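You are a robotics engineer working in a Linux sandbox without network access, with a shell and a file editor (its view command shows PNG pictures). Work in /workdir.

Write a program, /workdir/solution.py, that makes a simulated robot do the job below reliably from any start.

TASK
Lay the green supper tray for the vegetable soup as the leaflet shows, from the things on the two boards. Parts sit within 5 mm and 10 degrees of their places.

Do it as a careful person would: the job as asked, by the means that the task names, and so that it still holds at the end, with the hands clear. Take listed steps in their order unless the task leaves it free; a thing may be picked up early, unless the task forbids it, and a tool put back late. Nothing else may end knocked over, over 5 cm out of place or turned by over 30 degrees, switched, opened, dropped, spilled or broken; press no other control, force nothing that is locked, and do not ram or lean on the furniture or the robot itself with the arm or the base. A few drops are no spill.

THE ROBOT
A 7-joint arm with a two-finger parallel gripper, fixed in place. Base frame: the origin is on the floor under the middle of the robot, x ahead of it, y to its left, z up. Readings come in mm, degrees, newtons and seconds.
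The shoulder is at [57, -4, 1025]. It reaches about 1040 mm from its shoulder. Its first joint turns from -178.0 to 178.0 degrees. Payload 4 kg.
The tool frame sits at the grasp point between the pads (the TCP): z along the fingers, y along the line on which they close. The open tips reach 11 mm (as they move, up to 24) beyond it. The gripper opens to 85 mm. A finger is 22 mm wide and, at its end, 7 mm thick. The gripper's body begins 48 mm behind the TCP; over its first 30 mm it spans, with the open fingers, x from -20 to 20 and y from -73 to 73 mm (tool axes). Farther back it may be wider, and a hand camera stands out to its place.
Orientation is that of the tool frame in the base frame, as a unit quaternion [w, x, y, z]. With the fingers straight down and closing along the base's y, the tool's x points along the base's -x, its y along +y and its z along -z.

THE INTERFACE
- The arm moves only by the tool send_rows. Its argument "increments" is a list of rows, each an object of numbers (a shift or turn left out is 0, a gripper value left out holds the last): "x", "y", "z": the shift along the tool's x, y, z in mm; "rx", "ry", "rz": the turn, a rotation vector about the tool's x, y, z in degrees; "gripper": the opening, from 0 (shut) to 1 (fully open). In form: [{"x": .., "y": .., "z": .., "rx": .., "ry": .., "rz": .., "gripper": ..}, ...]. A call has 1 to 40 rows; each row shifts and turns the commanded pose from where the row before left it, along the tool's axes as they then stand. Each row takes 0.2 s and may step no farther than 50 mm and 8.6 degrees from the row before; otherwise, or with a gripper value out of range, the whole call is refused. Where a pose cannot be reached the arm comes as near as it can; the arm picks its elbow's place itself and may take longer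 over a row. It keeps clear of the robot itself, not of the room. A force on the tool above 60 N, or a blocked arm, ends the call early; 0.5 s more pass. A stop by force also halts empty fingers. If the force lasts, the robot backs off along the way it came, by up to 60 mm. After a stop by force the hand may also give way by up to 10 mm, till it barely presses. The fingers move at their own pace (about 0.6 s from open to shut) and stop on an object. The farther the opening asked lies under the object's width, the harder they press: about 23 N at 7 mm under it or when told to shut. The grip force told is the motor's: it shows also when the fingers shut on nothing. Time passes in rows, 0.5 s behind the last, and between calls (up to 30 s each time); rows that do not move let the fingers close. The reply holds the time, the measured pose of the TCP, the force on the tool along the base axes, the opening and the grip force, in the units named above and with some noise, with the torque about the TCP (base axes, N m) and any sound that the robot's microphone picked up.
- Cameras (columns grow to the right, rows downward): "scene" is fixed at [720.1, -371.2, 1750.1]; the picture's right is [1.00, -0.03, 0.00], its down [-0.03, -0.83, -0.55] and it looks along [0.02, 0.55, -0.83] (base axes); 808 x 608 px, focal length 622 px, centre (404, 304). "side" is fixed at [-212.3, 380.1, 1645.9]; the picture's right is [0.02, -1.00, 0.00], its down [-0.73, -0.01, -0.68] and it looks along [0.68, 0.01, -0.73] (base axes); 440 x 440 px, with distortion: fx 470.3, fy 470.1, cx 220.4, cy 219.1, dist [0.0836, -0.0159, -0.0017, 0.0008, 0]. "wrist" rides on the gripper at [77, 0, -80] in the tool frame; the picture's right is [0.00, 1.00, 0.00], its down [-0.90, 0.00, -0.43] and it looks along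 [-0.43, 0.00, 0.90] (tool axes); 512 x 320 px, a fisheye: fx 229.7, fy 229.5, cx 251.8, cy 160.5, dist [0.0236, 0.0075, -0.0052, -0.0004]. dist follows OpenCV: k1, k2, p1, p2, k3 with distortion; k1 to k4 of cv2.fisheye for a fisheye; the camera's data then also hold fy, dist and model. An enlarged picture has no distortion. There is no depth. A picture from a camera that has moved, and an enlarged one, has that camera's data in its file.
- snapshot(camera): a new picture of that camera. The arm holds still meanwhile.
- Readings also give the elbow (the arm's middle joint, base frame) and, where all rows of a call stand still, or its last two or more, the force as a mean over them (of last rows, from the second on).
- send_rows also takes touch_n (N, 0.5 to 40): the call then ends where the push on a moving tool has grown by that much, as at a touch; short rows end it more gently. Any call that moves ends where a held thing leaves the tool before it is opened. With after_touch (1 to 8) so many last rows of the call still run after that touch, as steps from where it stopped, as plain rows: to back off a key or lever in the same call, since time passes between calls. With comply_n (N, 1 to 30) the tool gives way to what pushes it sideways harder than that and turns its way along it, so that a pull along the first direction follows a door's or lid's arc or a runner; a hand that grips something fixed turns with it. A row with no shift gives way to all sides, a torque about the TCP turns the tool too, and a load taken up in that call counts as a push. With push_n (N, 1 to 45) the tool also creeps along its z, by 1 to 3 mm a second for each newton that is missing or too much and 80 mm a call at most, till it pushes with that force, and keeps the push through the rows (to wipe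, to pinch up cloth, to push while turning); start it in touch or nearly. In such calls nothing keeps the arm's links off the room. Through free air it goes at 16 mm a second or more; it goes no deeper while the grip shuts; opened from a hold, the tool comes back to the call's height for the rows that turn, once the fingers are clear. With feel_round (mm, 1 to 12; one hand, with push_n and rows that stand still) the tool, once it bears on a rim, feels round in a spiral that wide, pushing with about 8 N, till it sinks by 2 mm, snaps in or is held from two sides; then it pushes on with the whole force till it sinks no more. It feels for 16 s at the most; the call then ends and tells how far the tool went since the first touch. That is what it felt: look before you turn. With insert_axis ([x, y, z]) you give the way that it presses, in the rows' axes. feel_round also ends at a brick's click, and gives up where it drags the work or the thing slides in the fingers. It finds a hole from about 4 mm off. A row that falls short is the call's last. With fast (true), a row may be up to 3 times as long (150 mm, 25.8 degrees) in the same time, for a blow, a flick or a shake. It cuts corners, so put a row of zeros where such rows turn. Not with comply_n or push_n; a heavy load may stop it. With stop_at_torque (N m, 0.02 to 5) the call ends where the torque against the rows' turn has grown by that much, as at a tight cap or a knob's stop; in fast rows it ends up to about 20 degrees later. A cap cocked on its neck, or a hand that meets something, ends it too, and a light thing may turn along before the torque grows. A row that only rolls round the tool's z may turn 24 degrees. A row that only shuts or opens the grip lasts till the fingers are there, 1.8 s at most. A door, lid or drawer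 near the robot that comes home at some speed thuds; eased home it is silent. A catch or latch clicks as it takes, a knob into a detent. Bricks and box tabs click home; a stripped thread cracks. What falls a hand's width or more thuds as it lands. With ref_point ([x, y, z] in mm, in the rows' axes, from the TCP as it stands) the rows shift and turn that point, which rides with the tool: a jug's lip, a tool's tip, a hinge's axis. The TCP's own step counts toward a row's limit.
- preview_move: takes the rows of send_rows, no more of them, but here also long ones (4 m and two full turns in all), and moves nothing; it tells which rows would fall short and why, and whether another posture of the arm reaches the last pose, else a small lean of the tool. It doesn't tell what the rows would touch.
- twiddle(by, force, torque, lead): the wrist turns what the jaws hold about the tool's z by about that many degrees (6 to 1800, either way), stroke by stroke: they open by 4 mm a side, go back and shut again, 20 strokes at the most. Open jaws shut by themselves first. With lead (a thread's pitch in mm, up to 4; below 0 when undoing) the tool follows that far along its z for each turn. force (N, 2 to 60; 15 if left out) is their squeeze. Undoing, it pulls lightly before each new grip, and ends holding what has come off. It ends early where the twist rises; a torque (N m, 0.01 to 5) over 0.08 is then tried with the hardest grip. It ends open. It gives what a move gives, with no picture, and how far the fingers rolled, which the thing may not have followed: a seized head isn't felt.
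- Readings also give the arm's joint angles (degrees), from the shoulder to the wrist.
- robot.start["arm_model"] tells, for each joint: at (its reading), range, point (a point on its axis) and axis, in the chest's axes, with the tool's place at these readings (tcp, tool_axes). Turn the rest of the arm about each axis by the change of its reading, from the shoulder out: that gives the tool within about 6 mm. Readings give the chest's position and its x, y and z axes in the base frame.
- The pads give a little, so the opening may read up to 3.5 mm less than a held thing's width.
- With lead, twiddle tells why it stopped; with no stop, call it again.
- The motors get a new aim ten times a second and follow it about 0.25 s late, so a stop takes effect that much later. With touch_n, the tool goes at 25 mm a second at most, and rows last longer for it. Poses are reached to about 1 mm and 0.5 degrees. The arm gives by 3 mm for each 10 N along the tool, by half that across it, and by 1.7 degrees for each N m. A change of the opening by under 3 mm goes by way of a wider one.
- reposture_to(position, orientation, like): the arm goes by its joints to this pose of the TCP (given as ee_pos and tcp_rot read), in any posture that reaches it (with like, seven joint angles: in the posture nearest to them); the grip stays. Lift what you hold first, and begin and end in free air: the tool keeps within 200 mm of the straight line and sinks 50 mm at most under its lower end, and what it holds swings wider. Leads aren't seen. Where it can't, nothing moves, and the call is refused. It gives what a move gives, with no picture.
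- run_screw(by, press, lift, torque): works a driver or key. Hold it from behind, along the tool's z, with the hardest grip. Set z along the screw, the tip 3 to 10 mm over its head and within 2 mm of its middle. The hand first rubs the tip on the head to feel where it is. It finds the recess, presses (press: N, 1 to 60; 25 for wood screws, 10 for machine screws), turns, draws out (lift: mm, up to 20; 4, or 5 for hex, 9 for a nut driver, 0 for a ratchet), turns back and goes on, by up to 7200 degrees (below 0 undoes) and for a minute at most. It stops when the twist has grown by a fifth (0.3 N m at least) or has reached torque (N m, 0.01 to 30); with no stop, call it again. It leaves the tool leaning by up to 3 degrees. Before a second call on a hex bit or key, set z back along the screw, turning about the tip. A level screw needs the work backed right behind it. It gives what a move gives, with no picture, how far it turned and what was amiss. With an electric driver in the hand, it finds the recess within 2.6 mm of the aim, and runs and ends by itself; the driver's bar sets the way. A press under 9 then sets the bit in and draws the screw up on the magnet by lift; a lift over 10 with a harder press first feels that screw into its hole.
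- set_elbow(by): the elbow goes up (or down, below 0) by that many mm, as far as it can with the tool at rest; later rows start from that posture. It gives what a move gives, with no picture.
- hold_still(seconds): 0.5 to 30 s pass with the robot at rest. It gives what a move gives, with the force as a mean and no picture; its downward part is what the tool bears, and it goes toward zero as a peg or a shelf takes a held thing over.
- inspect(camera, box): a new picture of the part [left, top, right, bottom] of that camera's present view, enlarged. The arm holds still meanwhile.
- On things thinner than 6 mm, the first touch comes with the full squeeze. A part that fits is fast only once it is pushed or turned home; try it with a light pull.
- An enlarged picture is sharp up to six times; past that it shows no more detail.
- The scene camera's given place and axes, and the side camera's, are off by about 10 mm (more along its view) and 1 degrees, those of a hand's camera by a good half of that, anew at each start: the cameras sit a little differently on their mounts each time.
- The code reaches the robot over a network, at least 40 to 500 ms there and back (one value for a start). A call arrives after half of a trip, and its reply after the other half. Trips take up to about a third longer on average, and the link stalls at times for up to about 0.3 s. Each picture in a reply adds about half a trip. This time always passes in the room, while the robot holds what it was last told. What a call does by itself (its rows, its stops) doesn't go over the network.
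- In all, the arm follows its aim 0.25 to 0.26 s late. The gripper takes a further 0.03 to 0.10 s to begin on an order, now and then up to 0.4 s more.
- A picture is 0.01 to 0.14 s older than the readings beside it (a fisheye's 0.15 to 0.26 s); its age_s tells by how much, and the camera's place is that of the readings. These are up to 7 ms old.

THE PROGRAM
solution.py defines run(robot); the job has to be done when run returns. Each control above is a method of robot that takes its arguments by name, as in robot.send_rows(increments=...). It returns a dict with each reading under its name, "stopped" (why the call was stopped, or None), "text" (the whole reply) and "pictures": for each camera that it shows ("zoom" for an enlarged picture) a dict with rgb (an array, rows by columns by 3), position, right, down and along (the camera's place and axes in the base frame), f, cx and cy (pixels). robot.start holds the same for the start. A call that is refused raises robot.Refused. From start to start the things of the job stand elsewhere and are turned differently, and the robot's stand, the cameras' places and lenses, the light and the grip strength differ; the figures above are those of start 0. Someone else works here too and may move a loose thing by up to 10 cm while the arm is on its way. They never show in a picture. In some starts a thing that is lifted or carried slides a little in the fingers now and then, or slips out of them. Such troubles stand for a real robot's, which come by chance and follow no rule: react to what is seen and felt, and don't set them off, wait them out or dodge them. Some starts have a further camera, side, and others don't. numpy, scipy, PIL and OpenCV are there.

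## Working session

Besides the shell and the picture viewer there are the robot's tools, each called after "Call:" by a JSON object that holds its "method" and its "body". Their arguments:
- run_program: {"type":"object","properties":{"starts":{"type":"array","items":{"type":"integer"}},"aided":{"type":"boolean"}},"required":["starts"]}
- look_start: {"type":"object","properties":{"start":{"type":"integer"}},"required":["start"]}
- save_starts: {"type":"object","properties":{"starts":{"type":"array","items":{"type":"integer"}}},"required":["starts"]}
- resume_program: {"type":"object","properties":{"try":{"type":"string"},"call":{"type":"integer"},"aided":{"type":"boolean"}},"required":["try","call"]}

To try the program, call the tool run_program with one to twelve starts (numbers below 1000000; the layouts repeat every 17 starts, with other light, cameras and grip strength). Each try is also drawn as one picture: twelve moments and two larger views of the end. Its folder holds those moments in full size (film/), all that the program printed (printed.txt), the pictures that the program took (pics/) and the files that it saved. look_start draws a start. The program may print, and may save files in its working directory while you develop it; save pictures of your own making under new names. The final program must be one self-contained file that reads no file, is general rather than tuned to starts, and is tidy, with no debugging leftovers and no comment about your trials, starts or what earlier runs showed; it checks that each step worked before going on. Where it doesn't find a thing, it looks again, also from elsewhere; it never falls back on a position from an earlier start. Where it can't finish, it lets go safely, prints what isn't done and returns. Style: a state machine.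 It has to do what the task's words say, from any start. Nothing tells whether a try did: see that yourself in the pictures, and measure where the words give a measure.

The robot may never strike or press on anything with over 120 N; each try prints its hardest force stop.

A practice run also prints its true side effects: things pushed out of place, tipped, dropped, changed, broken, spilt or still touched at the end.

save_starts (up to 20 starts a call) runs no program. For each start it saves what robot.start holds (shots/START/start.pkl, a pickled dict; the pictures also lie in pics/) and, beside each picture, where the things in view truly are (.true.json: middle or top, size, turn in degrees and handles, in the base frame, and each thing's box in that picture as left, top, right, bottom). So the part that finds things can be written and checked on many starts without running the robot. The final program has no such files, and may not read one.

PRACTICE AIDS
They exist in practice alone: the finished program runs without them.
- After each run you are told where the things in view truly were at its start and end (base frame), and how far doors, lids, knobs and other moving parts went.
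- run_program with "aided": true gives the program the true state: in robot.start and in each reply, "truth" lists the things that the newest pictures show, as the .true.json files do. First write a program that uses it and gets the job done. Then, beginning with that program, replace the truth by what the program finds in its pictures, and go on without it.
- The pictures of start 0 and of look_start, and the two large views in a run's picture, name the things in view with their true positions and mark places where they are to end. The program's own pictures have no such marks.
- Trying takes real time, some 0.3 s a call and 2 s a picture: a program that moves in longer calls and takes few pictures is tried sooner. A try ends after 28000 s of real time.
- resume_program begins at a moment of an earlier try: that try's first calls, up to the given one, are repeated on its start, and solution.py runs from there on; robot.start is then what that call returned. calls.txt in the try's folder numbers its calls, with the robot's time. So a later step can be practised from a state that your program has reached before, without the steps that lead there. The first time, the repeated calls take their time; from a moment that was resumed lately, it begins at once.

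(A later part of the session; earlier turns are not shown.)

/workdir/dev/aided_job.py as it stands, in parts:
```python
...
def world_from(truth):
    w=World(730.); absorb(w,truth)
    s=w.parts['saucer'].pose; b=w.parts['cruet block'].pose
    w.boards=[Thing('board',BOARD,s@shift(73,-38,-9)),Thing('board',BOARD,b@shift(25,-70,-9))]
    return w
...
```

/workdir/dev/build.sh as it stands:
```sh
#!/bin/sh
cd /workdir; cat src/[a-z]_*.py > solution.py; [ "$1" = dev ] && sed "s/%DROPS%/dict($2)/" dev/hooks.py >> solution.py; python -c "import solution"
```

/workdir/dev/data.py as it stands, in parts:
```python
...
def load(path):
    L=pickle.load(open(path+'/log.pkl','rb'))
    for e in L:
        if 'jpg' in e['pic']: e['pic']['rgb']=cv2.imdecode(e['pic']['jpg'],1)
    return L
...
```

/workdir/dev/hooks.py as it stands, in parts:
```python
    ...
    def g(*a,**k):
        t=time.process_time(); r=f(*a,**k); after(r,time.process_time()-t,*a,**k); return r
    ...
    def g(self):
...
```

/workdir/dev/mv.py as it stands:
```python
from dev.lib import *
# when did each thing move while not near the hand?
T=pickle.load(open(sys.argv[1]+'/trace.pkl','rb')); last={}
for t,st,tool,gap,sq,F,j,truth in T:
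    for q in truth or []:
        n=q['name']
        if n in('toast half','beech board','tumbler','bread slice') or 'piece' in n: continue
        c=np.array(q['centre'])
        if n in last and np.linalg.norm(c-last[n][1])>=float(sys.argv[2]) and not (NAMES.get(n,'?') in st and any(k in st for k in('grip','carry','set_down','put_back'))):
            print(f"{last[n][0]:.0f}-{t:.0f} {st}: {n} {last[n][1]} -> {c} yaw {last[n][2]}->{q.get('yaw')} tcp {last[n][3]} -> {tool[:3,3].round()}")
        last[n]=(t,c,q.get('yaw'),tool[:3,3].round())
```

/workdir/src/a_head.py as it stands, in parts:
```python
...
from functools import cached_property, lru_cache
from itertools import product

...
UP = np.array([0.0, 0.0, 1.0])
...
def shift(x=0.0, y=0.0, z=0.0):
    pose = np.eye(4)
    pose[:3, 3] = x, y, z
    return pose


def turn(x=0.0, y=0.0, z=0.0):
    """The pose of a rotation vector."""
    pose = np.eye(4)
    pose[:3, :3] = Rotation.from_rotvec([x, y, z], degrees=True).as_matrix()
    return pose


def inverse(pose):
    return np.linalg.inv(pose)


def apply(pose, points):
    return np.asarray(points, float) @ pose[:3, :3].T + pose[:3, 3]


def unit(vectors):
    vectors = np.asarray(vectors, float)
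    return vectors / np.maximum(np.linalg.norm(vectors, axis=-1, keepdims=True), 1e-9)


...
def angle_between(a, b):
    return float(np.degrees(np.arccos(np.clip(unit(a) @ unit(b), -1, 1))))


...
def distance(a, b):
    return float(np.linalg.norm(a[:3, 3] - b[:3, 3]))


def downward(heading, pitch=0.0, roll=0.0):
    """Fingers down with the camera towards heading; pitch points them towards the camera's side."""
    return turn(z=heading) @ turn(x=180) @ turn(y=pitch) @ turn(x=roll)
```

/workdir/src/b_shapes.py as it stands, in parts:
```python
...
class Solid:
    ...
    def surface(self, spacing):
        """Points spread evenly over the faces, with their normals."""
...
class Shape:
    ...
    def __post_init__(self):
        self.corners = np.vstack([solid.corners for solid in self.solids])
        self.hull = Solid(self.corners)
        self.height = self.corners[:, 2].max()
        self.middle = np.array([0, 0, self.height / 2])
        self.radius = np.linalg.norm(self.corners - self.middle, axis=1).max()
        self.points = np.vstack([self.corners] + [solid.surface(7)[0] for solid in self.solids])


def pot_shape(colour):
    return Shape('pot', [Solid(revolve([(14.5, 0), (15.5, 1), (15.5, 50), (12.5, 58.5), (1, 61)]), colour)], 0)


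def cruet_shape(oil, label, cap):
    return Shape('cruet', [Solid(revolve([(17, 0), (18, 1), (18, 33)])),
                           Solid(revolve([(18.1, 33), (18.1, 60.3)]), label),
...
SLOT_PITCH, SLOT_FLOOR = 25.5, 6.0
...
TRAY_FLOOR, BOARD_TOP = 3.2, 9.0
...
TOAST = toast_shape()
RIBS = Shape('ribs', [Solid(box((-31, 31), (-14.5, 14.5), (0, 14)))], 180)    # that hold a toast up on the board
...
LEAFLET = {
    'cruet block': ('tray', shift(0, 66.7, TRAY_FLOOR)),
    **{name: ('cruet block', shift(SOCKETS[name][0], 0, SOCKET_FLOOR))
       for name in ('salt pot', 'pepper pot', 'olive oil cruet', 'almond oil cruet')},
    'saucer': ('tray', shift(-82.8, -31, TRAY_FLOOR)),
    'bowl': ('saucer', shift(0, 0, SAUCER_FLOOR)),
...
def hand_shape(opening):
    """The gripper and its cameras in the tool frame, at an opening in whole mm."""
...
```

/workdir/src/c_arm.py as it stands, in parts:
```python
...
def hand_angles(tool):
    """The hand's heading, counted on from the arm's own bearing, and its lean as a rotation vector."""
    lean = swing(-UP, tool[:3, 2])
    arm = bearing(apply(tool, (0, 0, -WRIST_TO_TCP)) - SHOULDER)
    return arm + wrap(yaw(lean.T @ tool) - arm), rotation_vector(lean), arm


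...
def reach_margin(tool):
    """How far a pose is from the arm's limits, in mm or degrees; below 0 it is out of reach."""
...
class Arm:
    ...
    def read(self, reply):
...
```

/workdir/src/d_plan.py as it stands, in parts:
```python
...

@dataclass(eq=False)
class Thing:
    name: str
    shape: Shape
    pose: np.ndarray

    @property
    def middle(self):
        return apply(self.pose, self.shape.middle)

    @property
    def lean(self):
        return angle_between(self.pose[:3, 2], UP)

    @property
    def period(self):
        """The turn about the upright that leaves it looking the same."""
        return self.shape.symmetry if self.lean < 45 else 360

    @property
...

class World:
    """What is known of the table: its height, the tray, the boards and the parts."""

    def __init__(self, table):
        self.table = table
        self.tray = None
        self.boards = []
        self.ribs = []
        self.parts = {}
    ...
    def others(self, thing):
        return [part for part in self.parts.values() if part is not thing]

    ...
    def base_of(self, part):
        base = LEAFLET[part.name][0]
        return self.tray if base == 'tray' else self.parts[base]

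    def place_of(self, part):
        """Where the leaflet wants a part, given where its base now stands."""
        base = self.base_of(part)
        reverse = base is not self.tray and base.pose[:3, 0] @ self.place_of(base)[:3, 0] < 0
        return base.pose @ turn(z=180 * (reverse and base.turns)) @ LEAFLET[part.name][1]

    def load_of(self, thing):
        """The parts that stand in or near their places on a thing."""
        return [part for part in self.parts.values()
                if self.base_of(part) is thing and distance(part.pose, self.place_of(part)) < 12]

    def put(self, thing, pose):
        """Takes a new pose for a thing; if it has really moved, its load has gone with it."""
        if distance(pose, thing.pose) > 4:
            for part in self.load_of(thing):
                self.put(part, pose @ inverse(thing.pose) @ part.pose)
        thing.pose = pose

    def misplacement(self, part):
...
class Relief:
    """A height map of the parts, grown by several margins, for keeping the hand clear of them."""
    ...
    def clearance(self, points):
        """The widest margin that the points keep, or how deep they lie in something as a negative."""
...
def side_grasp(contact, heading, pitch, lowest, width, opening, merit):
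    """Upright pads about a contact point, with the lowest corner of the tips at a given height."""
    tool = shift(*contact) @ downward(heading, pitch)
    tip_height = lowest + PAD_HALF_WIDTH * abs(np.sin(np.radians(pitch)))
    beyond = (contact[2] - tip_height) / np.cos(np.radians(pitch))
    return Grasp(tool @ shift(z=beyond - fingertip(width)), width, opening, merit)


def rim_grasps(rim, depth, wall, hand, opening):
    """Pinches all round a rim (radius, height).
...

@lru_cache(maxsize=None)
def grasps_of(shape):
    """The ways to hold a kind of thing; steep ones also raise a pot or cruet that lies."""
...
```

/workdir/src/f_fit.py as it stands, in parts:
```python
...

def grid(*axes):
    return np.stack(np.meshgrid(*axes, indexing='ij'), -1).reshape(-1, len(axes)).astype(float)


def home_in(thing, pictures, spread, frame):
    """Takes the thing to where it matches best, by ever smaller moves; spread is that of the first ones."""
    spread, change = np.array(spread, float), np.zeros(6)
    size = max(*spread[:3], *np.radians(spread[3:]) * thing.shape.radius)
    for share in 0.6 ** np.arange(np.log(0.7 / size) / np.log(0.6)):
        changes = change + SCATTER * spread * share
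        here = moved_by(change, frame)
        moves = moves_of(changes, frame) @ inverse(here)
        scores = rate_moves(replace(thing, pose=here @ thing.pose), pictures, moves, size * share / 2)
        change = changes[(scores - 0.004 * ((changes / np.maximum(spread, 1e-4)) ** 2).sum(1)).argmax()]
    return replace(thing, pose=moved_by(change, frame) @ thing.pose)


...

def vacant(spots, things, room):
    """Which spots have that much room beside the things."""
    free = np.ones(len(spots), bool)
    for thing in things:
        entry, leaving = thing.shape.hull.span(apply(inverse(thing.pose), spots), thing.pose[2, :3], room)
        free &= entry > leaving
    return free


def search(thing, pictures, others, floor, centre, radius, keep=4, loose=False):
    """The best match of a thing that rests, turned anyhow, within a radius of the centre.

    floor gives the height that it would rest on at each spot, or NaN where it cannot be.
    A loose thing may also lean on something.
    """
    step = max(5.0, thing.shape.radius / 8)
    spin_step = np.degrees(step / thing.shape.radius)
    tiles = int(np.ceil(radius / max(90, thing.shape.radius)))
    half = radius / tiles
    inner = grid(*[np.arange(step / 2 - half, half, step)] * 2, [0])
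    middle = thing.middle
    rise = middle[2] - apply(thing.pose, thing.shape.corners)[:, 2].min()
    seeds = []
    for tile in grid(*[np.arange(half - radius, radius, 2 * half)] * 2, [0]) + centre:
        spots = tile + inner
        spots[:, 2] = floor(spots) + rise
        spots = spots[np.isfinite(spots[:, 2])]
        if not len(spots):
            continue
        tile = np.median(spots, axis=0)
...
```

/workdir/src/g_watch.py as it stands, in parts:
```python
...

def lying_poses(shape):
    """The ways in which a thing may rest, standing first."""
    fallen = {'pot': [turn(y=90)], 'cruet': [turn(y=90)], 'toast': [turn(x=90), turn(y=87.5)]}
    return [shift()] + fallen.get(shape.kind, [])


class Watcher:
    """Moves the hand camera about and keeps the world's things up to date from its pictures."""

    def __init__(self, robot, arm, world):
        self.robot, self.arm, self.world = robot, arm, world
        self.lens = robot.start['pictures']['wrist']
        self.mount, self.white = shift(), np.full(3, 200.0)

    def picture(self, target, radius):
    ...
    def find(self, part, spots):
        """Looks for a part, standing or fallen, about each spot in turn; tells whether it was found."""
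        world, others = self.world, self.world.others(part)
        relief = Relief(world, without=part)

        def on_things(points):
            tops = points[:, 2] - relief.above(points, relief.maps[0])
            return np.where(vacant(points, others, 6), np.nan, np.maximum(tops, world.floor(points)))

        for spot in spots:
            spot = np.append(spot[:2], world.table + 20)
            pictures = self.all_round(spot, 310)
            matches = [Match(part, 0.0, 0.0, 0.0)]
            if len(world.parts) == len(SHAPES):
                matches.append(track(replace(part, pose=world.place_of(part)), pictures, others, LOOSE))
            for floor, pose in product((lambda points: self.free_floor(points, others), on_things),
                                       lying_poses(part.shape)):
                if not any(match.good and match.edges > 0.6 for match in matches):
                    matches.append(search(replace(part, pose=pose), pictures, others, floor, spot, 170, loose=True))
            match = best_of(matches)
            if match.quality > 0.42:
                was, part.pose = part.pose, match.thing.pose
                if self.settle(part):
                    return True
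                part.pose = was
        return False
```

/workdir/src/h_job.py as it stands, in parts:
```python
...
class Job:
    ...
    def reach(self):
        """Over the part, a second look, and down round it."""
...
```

```bash
cd /workdir; sed -i "s/if n in('toast half','beech board','tumbler','bread slice') or 'piece' in n: continue/if n not in NAMES: continue/" dev/mv.py
python - <<'E'
def sub(path, old, new):
    s=open(path).read(); assert s.count(old)==1,(path,old[:50],s.count(old)); open(path,'w').write(s.replace(old,new))
# shapes: rests and twists
sub('src/b_shapes.py','''        self.points = np.vstack([self.corners] + [solid.surface(7)[0] for solid in self.solids])
''','''        self.points = np.vstack([self.corners] + [solid.surface(7)[0] for solid in self.solids])
        self.twists = [turn(z=spin) for spin in range(0, 360, self.symmetry or 15)]
        self.rests = [shift()] + [self.resting(turn(*way)) for way in FALLEN.get(self.kind, [])]

    def resting(self, turned):
        """Its pose when it rests, turned so, with its middle over the origin."""
        pose = turned @ shift(*-self.middle)
        return shift(z=-apply(pose, self.corners)[:, 2].min()) @ pose
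''')
sub('src/b_shapes.py','''@dataclass(eq=False)
class Shape:''','''# How things may rest besides upright, as rotation vectors; from each a grasp leads to an earlier one.
FALLEN = {'pot': [(0, 90, 0)], 'cruet': [(0, 90, 0)], 'toast': [(0, 87.5, 0), (90, 0, 0)],
          'rack': [(0, 90, 0), (90, 0, 0), (180, 0, 0)], 'block': [(0, 90, 0), (90, 0, 0), (180, 0, 0)]}


@dataclass(eq=False)
class Shape:''')
s=open('src/d_plan.py').read()
a=s.index('@lru_cache(maxsize=None)\ndef grasps_of')
s=s[:a]+'''def upright_grasps(shape):
    pitches, both, around, steep = range(-30, 31, 5), (0, 180), range(0, 360, 15), (-10, 0, 10, 20, 35)
    if shape.kind == 'block':
        return [side_grasp((x, 0, 19), h, p, 10.5, 54, 66, -abs(p - 10) / 10 - abs(x) / 12)
                for x in range(-36, 37, 12) for h in both for p in pitches]
    if shape.kind == 'rack':
        return ([side_grasp((0, 0, 17), h, p, 6, 53, 68, -abs(p - 5) / 5) for h in both for p in range(-50, 51, 5)]
                + [side_grasp((k * SLOT_PITCH, 0, 22), h + 90, p, 15, 12, 19, -14 - 4 * abs(k))
                   for k in (-1.5, -0.5, 0.5, 1.5) for h in both for p in (-30, 0, 30)])
    if shape.kind == 'toast':
        return ([side_grasp((0, 0, 44), h, p, 32, 11, 21, -abs(p - 10) / 10) for h in both for p in pitches]
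                + [side_grasp((0, 0, 54), h, p, 50.5, 11, 16, -14) for h in both for p in (0, 10)]
                + [side_grasp((-25 * np.sign(p) * np.cos(np.radians(h)), 0, 44), h, p, 29, 11, 21, -6)
                   for h in both for p in (-55, -45, 45, 55)])
    if shape.kind == 'pot':
        return [side_grasp((0, 0, 40), h, p, 27, 31, 45, -abs(p) / 5) for h in around for p in steep]
    if shape.kind == 'cruet':
        return [side_grasp((0, 0, 60), h, p, 48, 36, 50, -abs(p) / 5) for h in around for p in steep]
    if shape.kind == 'spoon':
        return [side_grasp((x, 0, 4), h, p, 0.8, width, width + 11, -abs(p) / 15 - x / 10)
                for x, width in ((2, 17), (10, 14.5), (18, 13.5), (26, 13)) for h in both for p in range(-40, 41, 10)]
    if shape.kind == 'bowl':
        return rim_grasps((50.7, 54), 18, (8.7, 1), (8.7, 1), 18)
    return [grasp for lean in (50, 45, 40, 35) for grasp in rim_grasps((60.9, 17.6), 12, (58, 2.1), (lean, 5.5), 17)]


# Grasps on fallen things: the kind's rest, the contact in that rest, the width there, and the tips' heights.
FALLEN_GRASPS = {'pot': [(1, (9, 0, 15.5), 31, (4, 9))], 'cruet': [(1, (2, 0, 18), 36, (6, 12))],
                 'toast': [(1, (5, 0, 70), 11, (55,)), (2, (0, 0, 5.4), 58, (0.9, 3))],
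                 'rack': [(1, (0, 0, 48), 53, (38,)), (2, (12.7, 0, 36), 31, (22,)), (3, (0, 0, 16), 53, (6,))],
                 'block': [(2, (0, 0, 40), 26, (28,)), (3, (0, 0, 16), 54, (6,))]}


@lru_cache(maxsize=None)
def grasps_of(shape):
    """The ways to hold a kind of thing, however it rests."""
    grasps = upright_grasps(shape)
    for rest, contact, width, heights in FALLEN_GRASPS.get(shape.kind, []):
        for twist, heading, pitch, height in product(shape.twists, (0, 180), (-50, -40, -20, 0, 20, 40, 50), heights):
            grasp = side_grasp(contact, heading, pitch, height, width, width + 11, -9 - (height - heights[0]) / 2)
            grasps.append(replace(grasp, tool=twist @ inverse(shape.rests[rest]) @ grasp.tool))
    return grasps


def backed_off(tool):
    """The pose from which the open pads slide down, in their own plane, to a grasp."""
    return shift(*22 * unit(UP - tool[:3, 1] * tool[2, 1])) @ tool


def release_opening(grasp):
    return grasp.opening if grasp.width < 5 else grasp.width + (4 if grasp.width < 12 else 7)


def workable(pose, grasp):
    """Whether the hand would come from above, with pads that close about level unless they pinch a rim."""
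    _, closing, pointing = pose[2, :3] @ grasp.tool[:3, :3]
    return pointing < -0.55 and (abs(closing) < 0.6 or grasp.width < 5)


def rate_pose(relief, pose, grasp, opening):
    """How good it is to come to and leave a grasp on a thing with that pose; -inf if it is out of reach."""
    if not workable(pose, grasp):
        return -np.inf
    tool = pose @ grasp.tool
    backed = backed_off(tool)
    margin = min(reach_margin(tool), reach_margin(shift(z=70) @ backed))
    if margin < 0:
        return -np.inf
    points = np.vstack([hand_shape(round(size)).points for size in (opening, grasp.width)])
    clear = min(relief.clearance(apply(there, points)) for there in (tool, backed))
    heading, _, arm = hand_angles(tool)
    return (4 * np.sqrt(clear) if clear >= 0 else 4 * clear - 4) + min(margin, 30) / 10 - abs(heading - arm) / 60


@dataclass(eq=False)
class Plan:
    grasp: Grasp
    twist: np.ndarray      # how the part is set down, in the frame of its goal
    score: float
    stage: np.ndarray      # where it is set aside; None if it goes to its place


def best_picks(relief, shape, pose, rests, count):
    """The best grasps on a thing, with their scores, with which it could be set down in one of the rests."""
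    twists = shape.twists if shape.symmetry else shape.twists[::2]
    scores = {grasp: rate_pose(relief, pose, grasp, grasp.opening) + grasp.merit for grasp in grasps_of(shape)
              if workable(pose, grasp) and any(workable(rest @ twist, grasp) for rest in rests for twist in twists)}
    return [pick for pick in sorted(scores.items(), key=lambda pick: -pick[1])[:count] if pick[1] > -np.inf]


def plans_to(relief, part, picks, goal, twists, bonus=None):
    """Plans that join each pick to each twist at a goal, which is a stage if it comes with a bonus."""
    for (grasp, score), twist in product(picks, twists):
        score += rate_pose(relief, goal @ twist, grasp, release_opening(grasp)) + (bonus or 0)
        if score > -np.inf:
            swung = abs(hand_angles(goal @ twist @ grasp.tool)[0] - hand_angles(part.pose @ grasp.tool)[0])
            score -= swung / 40 + angle_between(twist[:3, 2], UP) / 5
            yield Plan(grasp, twist, score, None if bonus is None else goal)


def ranked(plans):
    return sorted(plans, key=lambda plan: -plan.score)


def plans_for(world, part):
    """Ways to take a part straight to its place, the best first."""
    relief, shape = Relief(world, without=part), part.shape
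    twists = [twist @ shift(z=0.1 * abs(tilt)) @ turn(x=tilt) for twist in shape.twists
              for tilt in ((0, -4, 4) if shape is TOAST else (0,))]
    picks = best_picks(relief, shape, part.pose, shape.rests[:1], 60 if shape.symmetry else 16)
    return ranked(plans_to(relief, part, picks, world.place_of(part), twists))


def free_spots(world, part):
    """On each board, a roomy spot that is near the part and well within reach."""
    for board in world.boards:
        spots = apply(board.pose, grid(range(-90, 91, 15), range(-45, 61, 15), [BOARD_TOP]))
        room = sum(vacant(spots, world.others(part) + world.ribs, part.shape.radius + extra) * 1.0
                   for extra in (-10, 10, 25, 40, 60))
        effort = np.linalg.norm(spots - part.middle, axis=1) + np.abs(np.linalg.norm(spots[:, :2], axis=1) - 650)
        scores = np.where(room > 1, 2 * room - effort / 60, -np.inf)
        if scores.max() > -np.inf:
            yield spots[scores.argmax()], scores.max()


def stagings_for(world, part):
    """Ways to set a part aside on a board, upright or so that the next grasp brings it nearer to that."""
    relief, shape, plans = Relief(world, without=part), part.shape, []
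    now = np.argmax([max((rest @ twist)[2, :3] @ part.pose[2, :3] for twist in shape.twists) for rest in shape.rests])
    spots = list(free_spots(world, part))
    for rank, rest in enumerate(shape.rests[:now + 1]):
        picks = best_picks(relief, shape, part.pose, [rest], 10)
        for (spot, bonus), spin in product(spots, range(0, 360, 30) if rank or shape.symmetry else [0]):
            stage = shift(*spot) @ turn(z=spin) @ rest
            if picks and relief.clearance(apply(shift(z=1) @ stage, shape.points)) >= 8:
                onward = best_picks(relief, shape, stage, shape.rests[:rank], 1) if rank else [(None, 10)]
                for _, ease in onward:
                    plans += plans_to(relief, part, picks, stage, shape.twists, bonus + ease - 10 - 12 * rank)
    return ranked(plans)
'''
open('src/d_plan.py','w').write(s)
sub('src/d_plan.py','''        """The parts that stand in or near their places on a thing."""
        return [part for part in self.parts.values()
                if self.base_of(part) is thing and distance(part.pose, self.place_of(part)) < 12]

    def put(self, thing, pose):
        """Takes a new pose for a thing; if it has really moved, its load has gone with it."""
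        if distance(pose, thing.pose) > 4:
            for part in self.load_of(thing):
                self.put(part, pose @ inverse(thing.pose) @ part.pose)
        thing.pose = pose
''','''        """The parts that rest on or in a thing, in the leaflet's order."""
        return [part for part in map(self.parts.get, LEAFLET)
                if part and 2 < part.bottom - thing.bottom < thing.shape.height + 3
                and not vacant(part.middle[None], [thing], 0)[0]]

    def put(self, thing, pose):
        """Takes a new pose for a thing; if it has really moved, its load has gone with it."""
        if distance(pose, thing.pose) > 4:
            for part in self.load_of(thing):
                part.pose = pose @ inverse(thing.pose) @ part.pose
        thing.pose = pose
''')
sub('src/d_plan.py','''    @property
    def lean(self):''','''    @property
    def bottom(self):
        return apply(self.pose, self.shape.corners)[:, 2].min()

    @property
    def lean(self):''')
sub('src/d_plan.py','''        base = self.base_of(part)
        reverse = base is not self.tray and base.pose[:3, 0] @ self.place_of(base)[:3, 0] < 0
        return base.pose @ turn(z=180 * (reverse and base.turns)) @ LEAFLET[part.name][1]
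''','''        base, on_base = self.base_of(part), LEAFLET[part.name][1]
        if base is self.tray:
            return base.pose @ on_base
        wanted = self.place_of(base)
        place = base.pose @ turn(z=180 * (base.turns and base.pose[:3, 0] @ wanted[:3, 0] < 0)) @ on_base
        # A part with play on its base makes up for half of what that is off.
        off = np.clip((inverse(place) @ wanted @ on_base)[:2, 3], -4, 4)
        return place @ shift(*off * {'bowl': (0.5, 0.5), 'toast': (0.5, 0)}.get(part.shape.kind, 0))
''')
# move vacant and grid ahead
s=open('src/f_fit.py').read()
a=s.index('def vacant('); b=s.index('def search('); vac=s[a:b]; s=s[:a]+s[b:]
a=s.index('def grid('); b=s.index('def home_in('); gr=s[a:b]; s=s[:a]+s[b:]
s=s.replace("rise = middle[2] - apply(thing.pose, thing.shape.corners)[:, 2].min()","rise = middle[2] - thing.bottom")
open('src/f_fit.py','w').write(s)
sub('src/d_plan.py','class World:',vac+'class World:')
sub('src/a_head.py','def downward(',gr+'def downward(')
s=open('src/g_watch.py').read()
a=s.index('def lying_poses'); b=s.index('class Watcher'); s=s[:a]+s[b:]
s=s.replace('''on_things),
                                       lying_poses(part.shape)):''','''on_things), part.shape.rests):''')
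open('src/g_watch.py','w').write(s)
E
cat > dev/plantest.py <<'E'
from dev.lib import *
import json
def show(w,th,aside=False):
    t=time.time(); P=[] if aside else plans_for(w,th); d=P[0].score if P else None
    if not P or P[0].score<2: P=stagings_for(w,th)
    if not P: print(th.name,'NO PLAN'); return
    p=P[0]; goal=(w.place_of(th) if p.stage is None else p.stage)@p.twist; pick=th.pose@p.grasp.tool; place=goal@p.grasp.tool; rel=Relief(w,th); g=p.grasp
    cl=[rel.clearance(apply(x,hand_shape(round(o)).points)) for x,o in((pick,g.opening),(place,release_opening(g)))]
    T=inverse(w.tray.pose)
    print(f'{th.name[:9]:9s} {p.score:5.1f} w{g.width} h{hand_angles(pick)[0]:4.0f}>{hand_angles(place)[0]:4.0f} lean {np.linalg.norm(hand_angles(pick)[1]):2.0f}>{np.linalg.norm(hand_angles(place)[1]):2.0f} cl',np.round(cl,1),'' if p.stage is None else f'STAGE {apply(T@goal,th.shape.middle).round()} up {goal[2,:3].round(1)} (direct {d})',f'{time.time()-t:.1f}s')
    th.pose=goal
    return p
def chain(w,th):
    for _ in range(5):
        p=show(w,th)
        if not p or p.stage is None: break
    th.pose=w.place_of(th)
if __name__=='__main__':
  for k in sys.argv[1:]:
    w=world_from(json.load(open(f'shots/{k}/pics/000_scene.true.json'))['things']); print('layout',k); rng=np.random.default_rng(int(k))
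    w.ribs=[Thing('r',RIBS,t.pose) for t in w.parts.values() if t.shape is TOAST]
    for n in LEAFLET:
        th=w.parts[n]; chain(w,th)
        for r in range(1,len(th.shape.rests)):
            if n in('pepper pot','olive oil cruet','middle toast') or (n=='cruet block' and r==1): continue
            sp=rng.uniform(0,360); print('  fallen',r,round(sp))
            th.pose=(w.tray.pose@shift(0,-40,3.2) if 'toast ' not in n+' ' or 'rack' in n else w.boards[1].pose@shift(-60,20,9))@(shift(60,0,0) if 'rack' in n else shift())@turn(z=sp if n!='cruet block' else 0)@th.shape.rests[r]; chain(w,th)
    print('unload')
    for n in list(LEAFLET)[::-1]:
        if LEAFLET[n][0]!='tray': show(w,w.parts[n],True)
E
python -m dev.plantest 2
```

```text
layout 2
cruet blo  21.3 w54 h -48> -47 lean 25>25 cl [ 2 14]  3.8s
  fallen 2 94
cruet block NO PLAN
  fallen 3 107
cruet block NO PLAN
salt pot   28.0 w31 h  -3>  -2 lean  0> 0 cl [14  4]  6.9s
  fallen 1 293
salt pot   20.6 w31 h  66> 133 lean 50>40 cl [14 14]  4.5s
pepper po  27.6 w31 h  -3>  -2 lean  0> 0 cl [14  4]  5.8s
olive oil  34.4 w36 h -18> -17 lean  0> 0 cl [14 14]  5.9s
almond oi  34.7 w36 h -18> -17 lean  0> 0 cl [14 14]  6.2s
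  fallen 1 33
almond oi  19.3 w36 h  -8>  88 lean 42>50 cl [14 14]  2.2s
saucer     23.9 w4 h -12>  -2 lean 45>45 cl [ 8 14]  4.3s
bowl       35.6 w4 h  63>  58 lean  9> 9 cl [14 14]  3.2s
toast rac  30.9 w53 h 138>  43 lean 10>10 cl [14 14]  2.5s
  fallen 1 216
toast rac  22.3 w53 h 169>  43 lean 45>45 cl [14 14]  0.8s
  fallen 2 262
toast rac  12.9 w31 h  35> 120 lean 40>50 cl [14 14] STAGE [257. -59.  54.] up [1. 0. 0.] (direct None) 4.0s
toast rac  19.6 w53 h-150>  43 lean 55>35 cl [14 14]  1.0s
  fallen 3 68
toast rac  14.8 w53 h  21>  90 lean 50>40 cl [14 14] STAGE [257. -59.  54.] up [-1.  0.  0.] (direct None) 12.1s
toast rac  24.9 w53 h -90>  43 lean 55>35 cl [14 14]  1.3s
far toast  17.9 w11 h -48> -48 lean 20>20 cl [4 4]  2.2s
  fallen 1 20
far toast  16.3 w58 h  63> -29 lean 40>40 cl [14 14] STAGE [289.  45.  56.] up [-1.  0.  0.] (direct None) 3.4s
far toast  15.2 w11 h-120> -47 lean 42>45 cl [14  4]  1.5s
  fallen 2 99
far toast  14.0 w58 h  51>-121 lean 40>50 cl [14 14] STAGE [289.  45.  56.] up [-1.  0.  0.] (direct None) 7.1s
far toast  16.1 w11 h -30> -45 lean 42>45 cl [14  2]  1.6s
middle to  12.0 w11 h 132> 133 lean 10>11 cl [4 2]  2.5s
near toas  23.7 w11 h -48> -47 lean 10>11 cl [14  2]  3.2s
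  fallen 1 237
near toas  11.7 w11 h   9> -45 lean 42>45 cl [14  0]  1.8s
  fallen 2 202
near toas  16.8 w58 h -26> 121 lean 40>50 cl [14 14] STAGE [288.   0.  56.] up [1. 0. 0.] (direct None) 7.3s
near toas  10.7 w11 h  30> -45 lean 42>45 cl [14  0]  1.3s
spoon      26.6 w13 h 138>  43 lean 40>40 cl [14 14]  2.8s
unload
near toas   4.0 w11 h -47> -30 lean 10>10 cl [-0.2 14. ] STAGE [287. -60.  38.] up [0. 0. 1.] (direct None) 4.5s
middle to   2.1 w11 h -47>  -0 lean 10>10 cl [-0.1 14. ] STAGE [289.  45.  38.] up [0. 0. 1.] (direct None) 3.8s
far toast  23.4 w11 h 133> 120 lean 10>10 cl [ 4 14] STAGE [-405.  -44.   38.] up [0. 0. 1.] (direct None) 3.2s
bowl       33.8 w4 h  58>  60 lean  9> 9 cl [14 14] STAGE [-367.   34.   36.] up [0. 0. 1.] (direct None) 2.1s
almond oil cruet NO PLAN
olive oil cruet NO PLAN
pepper po  24.5 w31 h 103> 105 lean  0> 0 cl [ 4 14] STAGE [-299.  -50.   40.] up [0. 0. 1.] (direct None) 4.8s
salt pot NO PLAN
```

```bash
cd /workdir; cat > dev/ed.py <<'E'
def sub(path, old, new):
    s=open(path).read(); assert s.count(old)==1,(path,old[:60],s.count(old)); open(path,'w').write(s.replace(old,new))
def cut(path, first, nxt, new):
    s=open(path).read(); a=s.index(first); b=s.index(nxt,a+1) if nxt else len(s); open(path,'w').write(s[:a]+new+s[b:])
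E
python - <<'E'
from dev.ed import *
P='src/d_plan.py'
sub('src/b_shapes.py',", 'block': [(0, 90, 0), (90, 0, 0), (180, 0, 0)]}","}")
sub(P,''',
                 'block': [(2, (0, 0, 40), 26, (28,)), (3, (0, 0, 16), 54, (6,))]}''','}')
sub(P,"h, p, 50.5, 11, 16, -14) for h in both for p in (0, 10)]","h, 0, 51.7, 11, 16, -14) for h in both]")
sub(P,"else 4 * clear - 4)","else 4 * clear - 10)")
cut(P,'def workable(','def rate_pose','''def workable(pose, grasps):
    """For each grasp, whether the hand would come from above, with pads that close about level or on a rim."""
    _, closing, pointing = (pose[2, :3] @ np.array([grasp.tool[:3, :3] for grasp in grasps])).T
    return (pointing < -0.55) & ((np.abs(closing) < 0.6) | (grasps[0].width < 5))


''')
sub(P,'''    if not workable(pose, grasp):
        return -np.inf
    tool = pose @ grasp.tool
''','''    if not workable(pose, [grasp])[0]:
        return -np.inf
    tool = pose @ grasp.tool
''')
cut(P,'def best_picks(','def plans_to','''@lru_cache(maxsize=None)
def grasps_into(shape, ranks):
    """The grasps with which a thing can be set down in one of these of its rests."""
    grasps = grasps_of(shape)
    fit = np.any([workable(shape.rests[rank] @ twist, grasps) for rank in ranks for twist in shape.twists], axis=0)
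    return list(compress(grasps, fit))


def best_picks(relief, pose, grasps, count):
    """The best of the grasps on a thing with that pose, each with its score."""
    picks = []
    for grasp in sorted(compress(grasps, workable(pose, grasps)), key=lambda grasp: -grasp.merit):
        if len(picks) < count or picks[-1][1] < grasp.merit + BEST_RATE:
            picks.append((grasp, rate_pose(relief, pose, grasp, grasp.opening) + grasp.merit))
            picks = sorted(picks, key=lambda pick: -pick[1])[:count]
    return [pick for pick in picks if pick[1] > -np.inf]


''')
sub(P,'''def rate_pose(''','''BEST_RATE = 18.0


def rate_pose(''')
sub(P,"picks = best_picks(relief, shape, part.pose, shape.rests[:1], 60 if shape.symmetry else 16)","picks = best_picks(relief, part.pose, grasps_into(shape, range(1)), 60 if shape.symmetry else 14)")
sub(P,"picks = best_picks(relief, shape, part.pose, [rest], 10)","picks = best_picks(relief, part.pose, grasps_into(shape, (rank,)), 10)")
sub(P,"best_picks(relief, shape, stage, shape.rests[:rank], 1)","best_picks(relief, stage, grasps_into(shape, range(rank)), 1)")
cut(P,'def free_spots(','def stagings_for','''def free_spots(world, part):
    """On each board, a roomy spot that is near the part and well within reach, with a score for it."""
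    size = max(np.abs(apply(rest, part.shape.corners)[:, :2]).max() for rest in part.shape.rests[:1 + (part.lean > 30)])
    for board in world.boards:
        spots = apply(board.pose, grid(np.linspace(-1, 1, 15) * (130 - size), np.linspace(-1, 1, 11) * (95 - size),
                                       [BOARD_TOP]))
        room = sum(vacant(spots, world.others(part) + world.ribs, size + extra) * 1.0 for extra in (15, 30, 45, 60, 75))
        effort = np.linalg.norm(spots - part.middle, axis=1) + 2 * np.abs(np.linalg.norm(spots[:, :2], axis=1) - 680)
        scores = np.where(room > 0, 2 * room - effort / 50, -np.inf)
        if scores.max() > -np.inf:
            yield spots[scores.argmax()], scores.max()


''')
sub('src/a_head.py','from itertools import product','from itertools import compress, product')
sub('dev/plantest.py',"P[0].score<2","P[0].score<5")
E
python -m dev.plantest 2 7
```

```text
layout 2
cruet blo  21.3 w54 h -48> -47 lean 25>25 cl [ 2 14]  3.8s
salt pot   28.0 w31 h  -3>  -2 lean  0> 0 cl [14  4]  5.4s
  fallen 1 94
salt pot   -5.4 w31 h  47> 120 lean 20>20 cl [14  4] STAGE [250.  50.  25.] up [-1.  0.  0.] (direct None) 6.5s
salt pot   21.4 w31 h -60> -62 lean 50>40 cl [14 14]  3.7s
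pepper po  27.6 w31 h  -3>  -2 lean  0> 0 cl [14  4]  4.6s
olive oil  34.4 w36 h -18> -17 lean  0> 0 cl [14 14]  3.9s
almond oi  34.7 w36 h -18> -17 lean  0> 0 cl [14 14]  3.7s
  fallen 1 107
almond oi   8.7 w36 h  60> 120 lean  0> 0 cl [14 14] STAGE [275. -52.  27.] up [-1.  0.  0.] (direct None) 6.4s
almond oi  25.6 w36 h 120> 118 lean 55>35 cl [14 14]  3.0s
saucer     23.9 w4 h -12>  -2 lean 45>45 cl [ 8 14]  4.0s
bowl       35.6 w4 h  63>  58 lean  9> 9 cl [14 14]  4.3s
toast rac  30.9 w53 h 138>  43 lean 10>10 cl [14 14]  2.8s
  fallen 1 293
toast rac  23.6 w53 h-114>  43 lean 55>35 cl [14 14]  1.2s
  fallen 2 33
toast rac  12.2 w31 h -14> -90 lean 40>50 cl [14 14] STAGE [274. -65.  54.] up [-1.  0.  0.] (direct None) 5.9s
toast rac  17.9 w53 h  -0>-137 lean 40>50 cl [14 14]  1.0s
  fallen 3 216
toast rac   4.5 w53 h -11>  90 lean 40>50 cl [ 4 14] STAGE [274. -65.  54.] up [1. 0. 0.] (direct None) 11.4s
toast rac  24.9 w53 h -90>  43 lean 55>35 cl [14 14]  1.2s
far toast  17.9 w11 h -48> -48 lean 20>20 cl [4 4]  2.2s
  fallen 1 262
far toast  14.9 w11 h  34> -45 lean 42>45 cl [14  2]  1.5s
  fallen 2 68
far toast  14.6 w58 h  20> -91 lean 50>40 cl [14 14] STAGE [278.  14.  56.] up [-1.  0.  0.] (direct None) 6.0s
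far toast  16.0 w11 h  -0> -45 lean 42>45 cl [14  2]  1.2s
middle to  12.0 w11 h 132> 133 lean 10>11 cl [4 2]  2.4s
near toas  23.7 w11 h -48> -47 lean 10>11 cl [14  2]  2.7s
  fallen 1 20
near toas  16.7 w58 h  63>   1 lean 40>40 cl [14 14] STAGE [288. -62.  56.] up [-1.  0.  0.] (direct None) 2.6s
near toas  10.2 w11 h -90> -49 lean 42>45 cl [14  0]  1.7s
  fallen 2 99
near toas  15.2 w58 h  51> -91 lean 40>50 cl [14 14] STAGE [288. -62.  56.] up [-1.  0.  0.] (direct None) 7.2s
near toas  11.8 w11 h  -0> -45 lean 42>45 cl [14  0]  1.3s
spoon      26.6 w13 h 138>  43 lean 40>40 cl [14 14]  2.5s
unload
near toas   6.5 w11 h -47> -30 lean  0> 0 cl [ 0 14] STAGE [288. -62.  38.] up [0. 0. 1.] (direct None) 5.2s
middle to  -0.3 w11 h -47> -30 lean  0> 0 cl [ 0 14] STAGE [266.  23.  38.] up [0. 0. 1.] (direct None) 4.8s
far toast  20.0 w11 h 133> 120 lean 10>10 cl [ 4 14] STAGE [-396.   -0.   38.] up [0. 0. 1.] (direct None) 3.3s
bowl       28.4 w4 h  58>  60 lean  9> 9 cl [14 14] STAGE [-409.  -73.   36.] up [0. 0. 1.] (direct None) 3.1s
almond oi  31.4 w36 h -17>  30 lean  0> 0 cl [14 14] STAGE [236. -29.  67.] up [0. 0. 1.] (direct None) 5.3s
olive oil  33.5 w36 h 103> 105 lean  0> 0 cl [14 14] STAGE [-288.   43.   67.] up [0. 0. 1.] (direct None) 5.5s
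pepper po  22.6 w31 h -47> -45 lean  0> 0 cl [ 8 14] STAGE [-238.   49.   40.] up [0. 0. 1.] (direct None) 5.9s
salt pot   22.1 w31 h  58>  60 lean  0> 0 cl [ 8 14] STAGE [314. -95.  40.] up [0. 0. 1.] (direct None) 5.6s
layout 7
cruet blo  20.9 w54 h -47> -40 lean 20>20 cl [ 4 14]  2.4s
salt pot   28.0 w31 h  -2>   5 lean  0> 0 cl [14  4]  4.8s
  fallen 1 225
salt pot   20.8 w31 h   5> -55 lean 50>40 cl [14 14]  3.6s
pepper po  26.2 w31 h  -2>   5 lean  0> 0 cl [14  4]  4.5s
olive oil  34.6 w36 h  -2> -10 lean  0> 0 cl [14 14]  3.4s
almond oi  34.9 w36 h  -2> -10 lean  0> 0 cl [14 14]  3.9s
  fallen 1 323
almond oi  25.3 w36 h -77> -55 lean 55>35 cl [14 14]  3.5s
saucer     24.6 w4 h -20> -10 lean 40>40 cl [14 14]  3.8s
bowl       35.6 w4 h  70>  65 lean  9> 9 cl [14 14]  3.9s
toast rac  31.3 w53 h 130>  50 lean 10>10 cl [14 14]  2.8s
  fallen 1 279
toast rac  22.5 w53 h-121>  50 lean 55>35 cl [14 14]  1.2s
  fallen 2 81
toast rac  10.2 w31 h  41> -90 lean 40>50 cl [14 14] STAGE [272. -37.  54.] up [-1.  0.  0.] (direct None) 4.2s
toast rac  19.6 w53 h  -0>-130 lean 55>35 cl [14 14]  1.0s
  fallen 3 108
toast rac -12.0 w53 h  68>  30 lean  0> 0 cl [14 14] STAGE [272. -37.  24.] up [ 0.  0. -1.] (direct None) 10.6s
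toast rac  -6.8 w53 h  30>  30 lean  0> 0 cl [14 14] STAGE [272. -37.  24.] up [ 0.  0. -1.] (direct None) 9.9s
toast rac  -6.8 w53 h  30>  30 lean  0> 0 cl [14 14] STAGE [272. -37.  24.] up [ 0.  0. -1.] (direct None) 10.3s
toast rac  -6.8 w53 h  30>  30 lean  0> 0 cl [14 14] STAGE [272. -37.  24.] up [ 0.  0. -1.] (direct None) 10.2s
toast rac  -6.8 w53 h  30>  30 lean  0> 0 cl [14 14] STAGE [272. -37.  24.] up [ 0.  0. -1.] (direct None) 9.8s
far toast  17.3 w11 h -47> -41 lean 25>25 cl [4 4]  2.0s
  fallen 1 314
far toast  16.4 w11 h -93> -40 lean 42>45 cl [14  4]  1.5s
  fallen 2 2
far toast  15.0 w58 h 135>  89 lean 40>50 cl [14 14] STAGE [279.   2.  56.] up [-1.  0.  0.] (direct None) 6.5s
far toast  27.3 w11 h  -0>-120 lean 32>55 cl [14 14] STAGE [279.   2.  38.] up [0. 0. 1.] (direct -9.114934413266703) 4.3s
far toast  24.1 w11 h  60> 140 lean 10>10 cl [14  4]  2.5s
middle to  11.5 w11 h 133> 139 lean 15>16 cl [4 2]  2.2s
near toas  22.0 w11 h -47> -41 lean 25>25 cl [14  2]  2.5s
  fallen 1 296
near toas   9.1 w11 h-111> -42 lean 42>45 cl [14  0]  1.5s
  fallen 2 287
near toas  15.9 w58 h  60> 121 lean 50>40 cl [14 14] STAGE [283. -56.  56.] up [1. 0. 0.] (direct None) 3.9s
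near toas   9.6 w11 h  30> -38 lean 42>45 cl [14  0]  0.8s
spoon      26.9 w13 h 130>  50 lean 40>40 cl [14 14]  1.1s
unload
near toas   6.2 w11 h -40> -30 lean  0> 0 cl [ 0 14] STAGE [283. -56.  38.] up [0. 0. 1.] (direct None) 2.6s
middle to  -2.0 w11 h -40> -30 lean  0> 0 cl [ 0 14] STAGE [-388.   69.   38.] up [0. 0. 1.] (direct None) 2.2s
far toast  21.2 w11 h 140>  60 lean 10>10 cl [ 4 14] STAGE [270.  31.  38.] up [0. 0. 1.] (direct None) 2.1s
bowl       28.5 w4 h  65>  75 lean  9> 9 cl [14 14] STAGE [-365.   -8.   36.] up [0. 0. 1.] (direct None) 1.6s
almond oi  30.8 w36 h -10>  -0 lean  0> 0 cl [14 14] STAGE [-271.   88.   67.] up [0. 0. 1.] (direct None) 4.7s
olive oil  29.9 w36 h 110> 105 lean  0> 0 cl [14 14] STAGE [-248.   37.   67.] up [0. 0. 1.] (direct None) 5.6s
pepper po  21.1 w31 h   5>  15 lean  0> 0 cl [4 8] STAGE [232. -18.  40.] up [0. 0. 1.] (direct None) 6.3s
salt pot   21.7 w31 h  50>  60 lean  0> 0 cl [ 8 14] STAGE [306. -91.  40.] up [0. 0. 1.] (direct None) 6.2s
```

```bash
cd /workdir; ls; wc -l src/*.py dev/*.py; cat dev/build.sh
```

```text
dev
pics
runs
shots
solution.py
src
start0
    86 src/a_head.py
   213 src/b_shapes.py
   144 src/c_arm.py
   409 src/d_plan.py
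   191 src/e_picture.py
   256 src/f_fit.py
   227 src/g_watch.py
   341 src/h_job.py
   131 dev/aided_job.py
    73 dev/cam.py
    15 dev/data.py
     4 dev/ed.py
    77 dev/hooks.py
    25 dev/lib.py
    55 dev/lib0.py
    28 dev/meas.py
    10 dev/mont.py
    11 dev/mv.py
    28 dev/plan.py
    30 dev/plantest.py
    11 dev/showlog.py
    11 dev/survey_job.py
    25 dev/t_hand.py
     8 dev/t_over.py
    19 dev/t_refine.py
    17 dev/t_search.py
    26 dev/t_shape.py
    30 dev/t_shape2.py
    37 dev/t_shape3.py
     6 dev/tmp.py
     8 dev/tr.py
  2552 total
#!/bin/sh
cd /workdir; cat src/[a-z]_*.py > solution.py; [ "$1" = dev ] && sed "s/%DROPS%/dict($2)/" dev/hooks.py >> solution.py; python -c "import solution"
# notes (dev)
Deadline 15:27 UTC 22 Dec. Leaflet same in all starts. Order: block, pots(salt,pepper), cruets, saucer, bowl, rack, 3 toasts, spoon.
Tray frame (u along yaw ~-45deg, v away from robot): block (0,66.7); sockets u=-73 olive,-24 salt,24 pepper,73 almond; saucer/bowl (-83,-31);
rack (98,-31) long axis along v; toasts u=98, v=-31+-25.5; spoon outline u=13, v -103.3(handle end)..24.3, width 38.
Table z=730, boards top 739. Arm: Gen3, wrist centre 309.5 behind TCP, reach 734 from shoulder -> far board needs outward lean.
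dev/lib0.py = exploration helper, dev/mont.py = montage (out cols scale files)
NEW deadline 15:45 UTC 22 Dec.
Pixel convention: subtract 0.5 from cx,cy. wrist inspect -> 512x512 pinhole, same axes, off-centre cx,cy. Arm settles ~1 s after a move: add still rows before pictures.
snapshot/inspect replies hold no readings. Commanded pose persists between calls (track it); never command unreachable poses.
Mount calibration from cloth patches (dev/cam.py calibrate) residual .15mm; start0 mount = [-.85,-.65,-9.1,.11,.14,-.12]
Geometry: block 200x54x26 sockets d38.5 (u=+-73) d33.5 (+-24) depth~20.5; rack base 90x54x6, 4 fins 11.7 wide pitch 25.5, chamfer from z24 to ridge 3 wide at z31;
toast 96x11x58 (sides +-45.5, +-47.5 at z45, top arc), ribs on board 62x8x14; cruet r18 z0-70, r9 z91-102, cap r10.6 z102-116, label z31-59; pot r15.5 z0-50, r12.5 z58, top 61;
bowl r52 z54 foot r24; saucer r61 z20; spoon lies bowl-up, handle end down on board.
```

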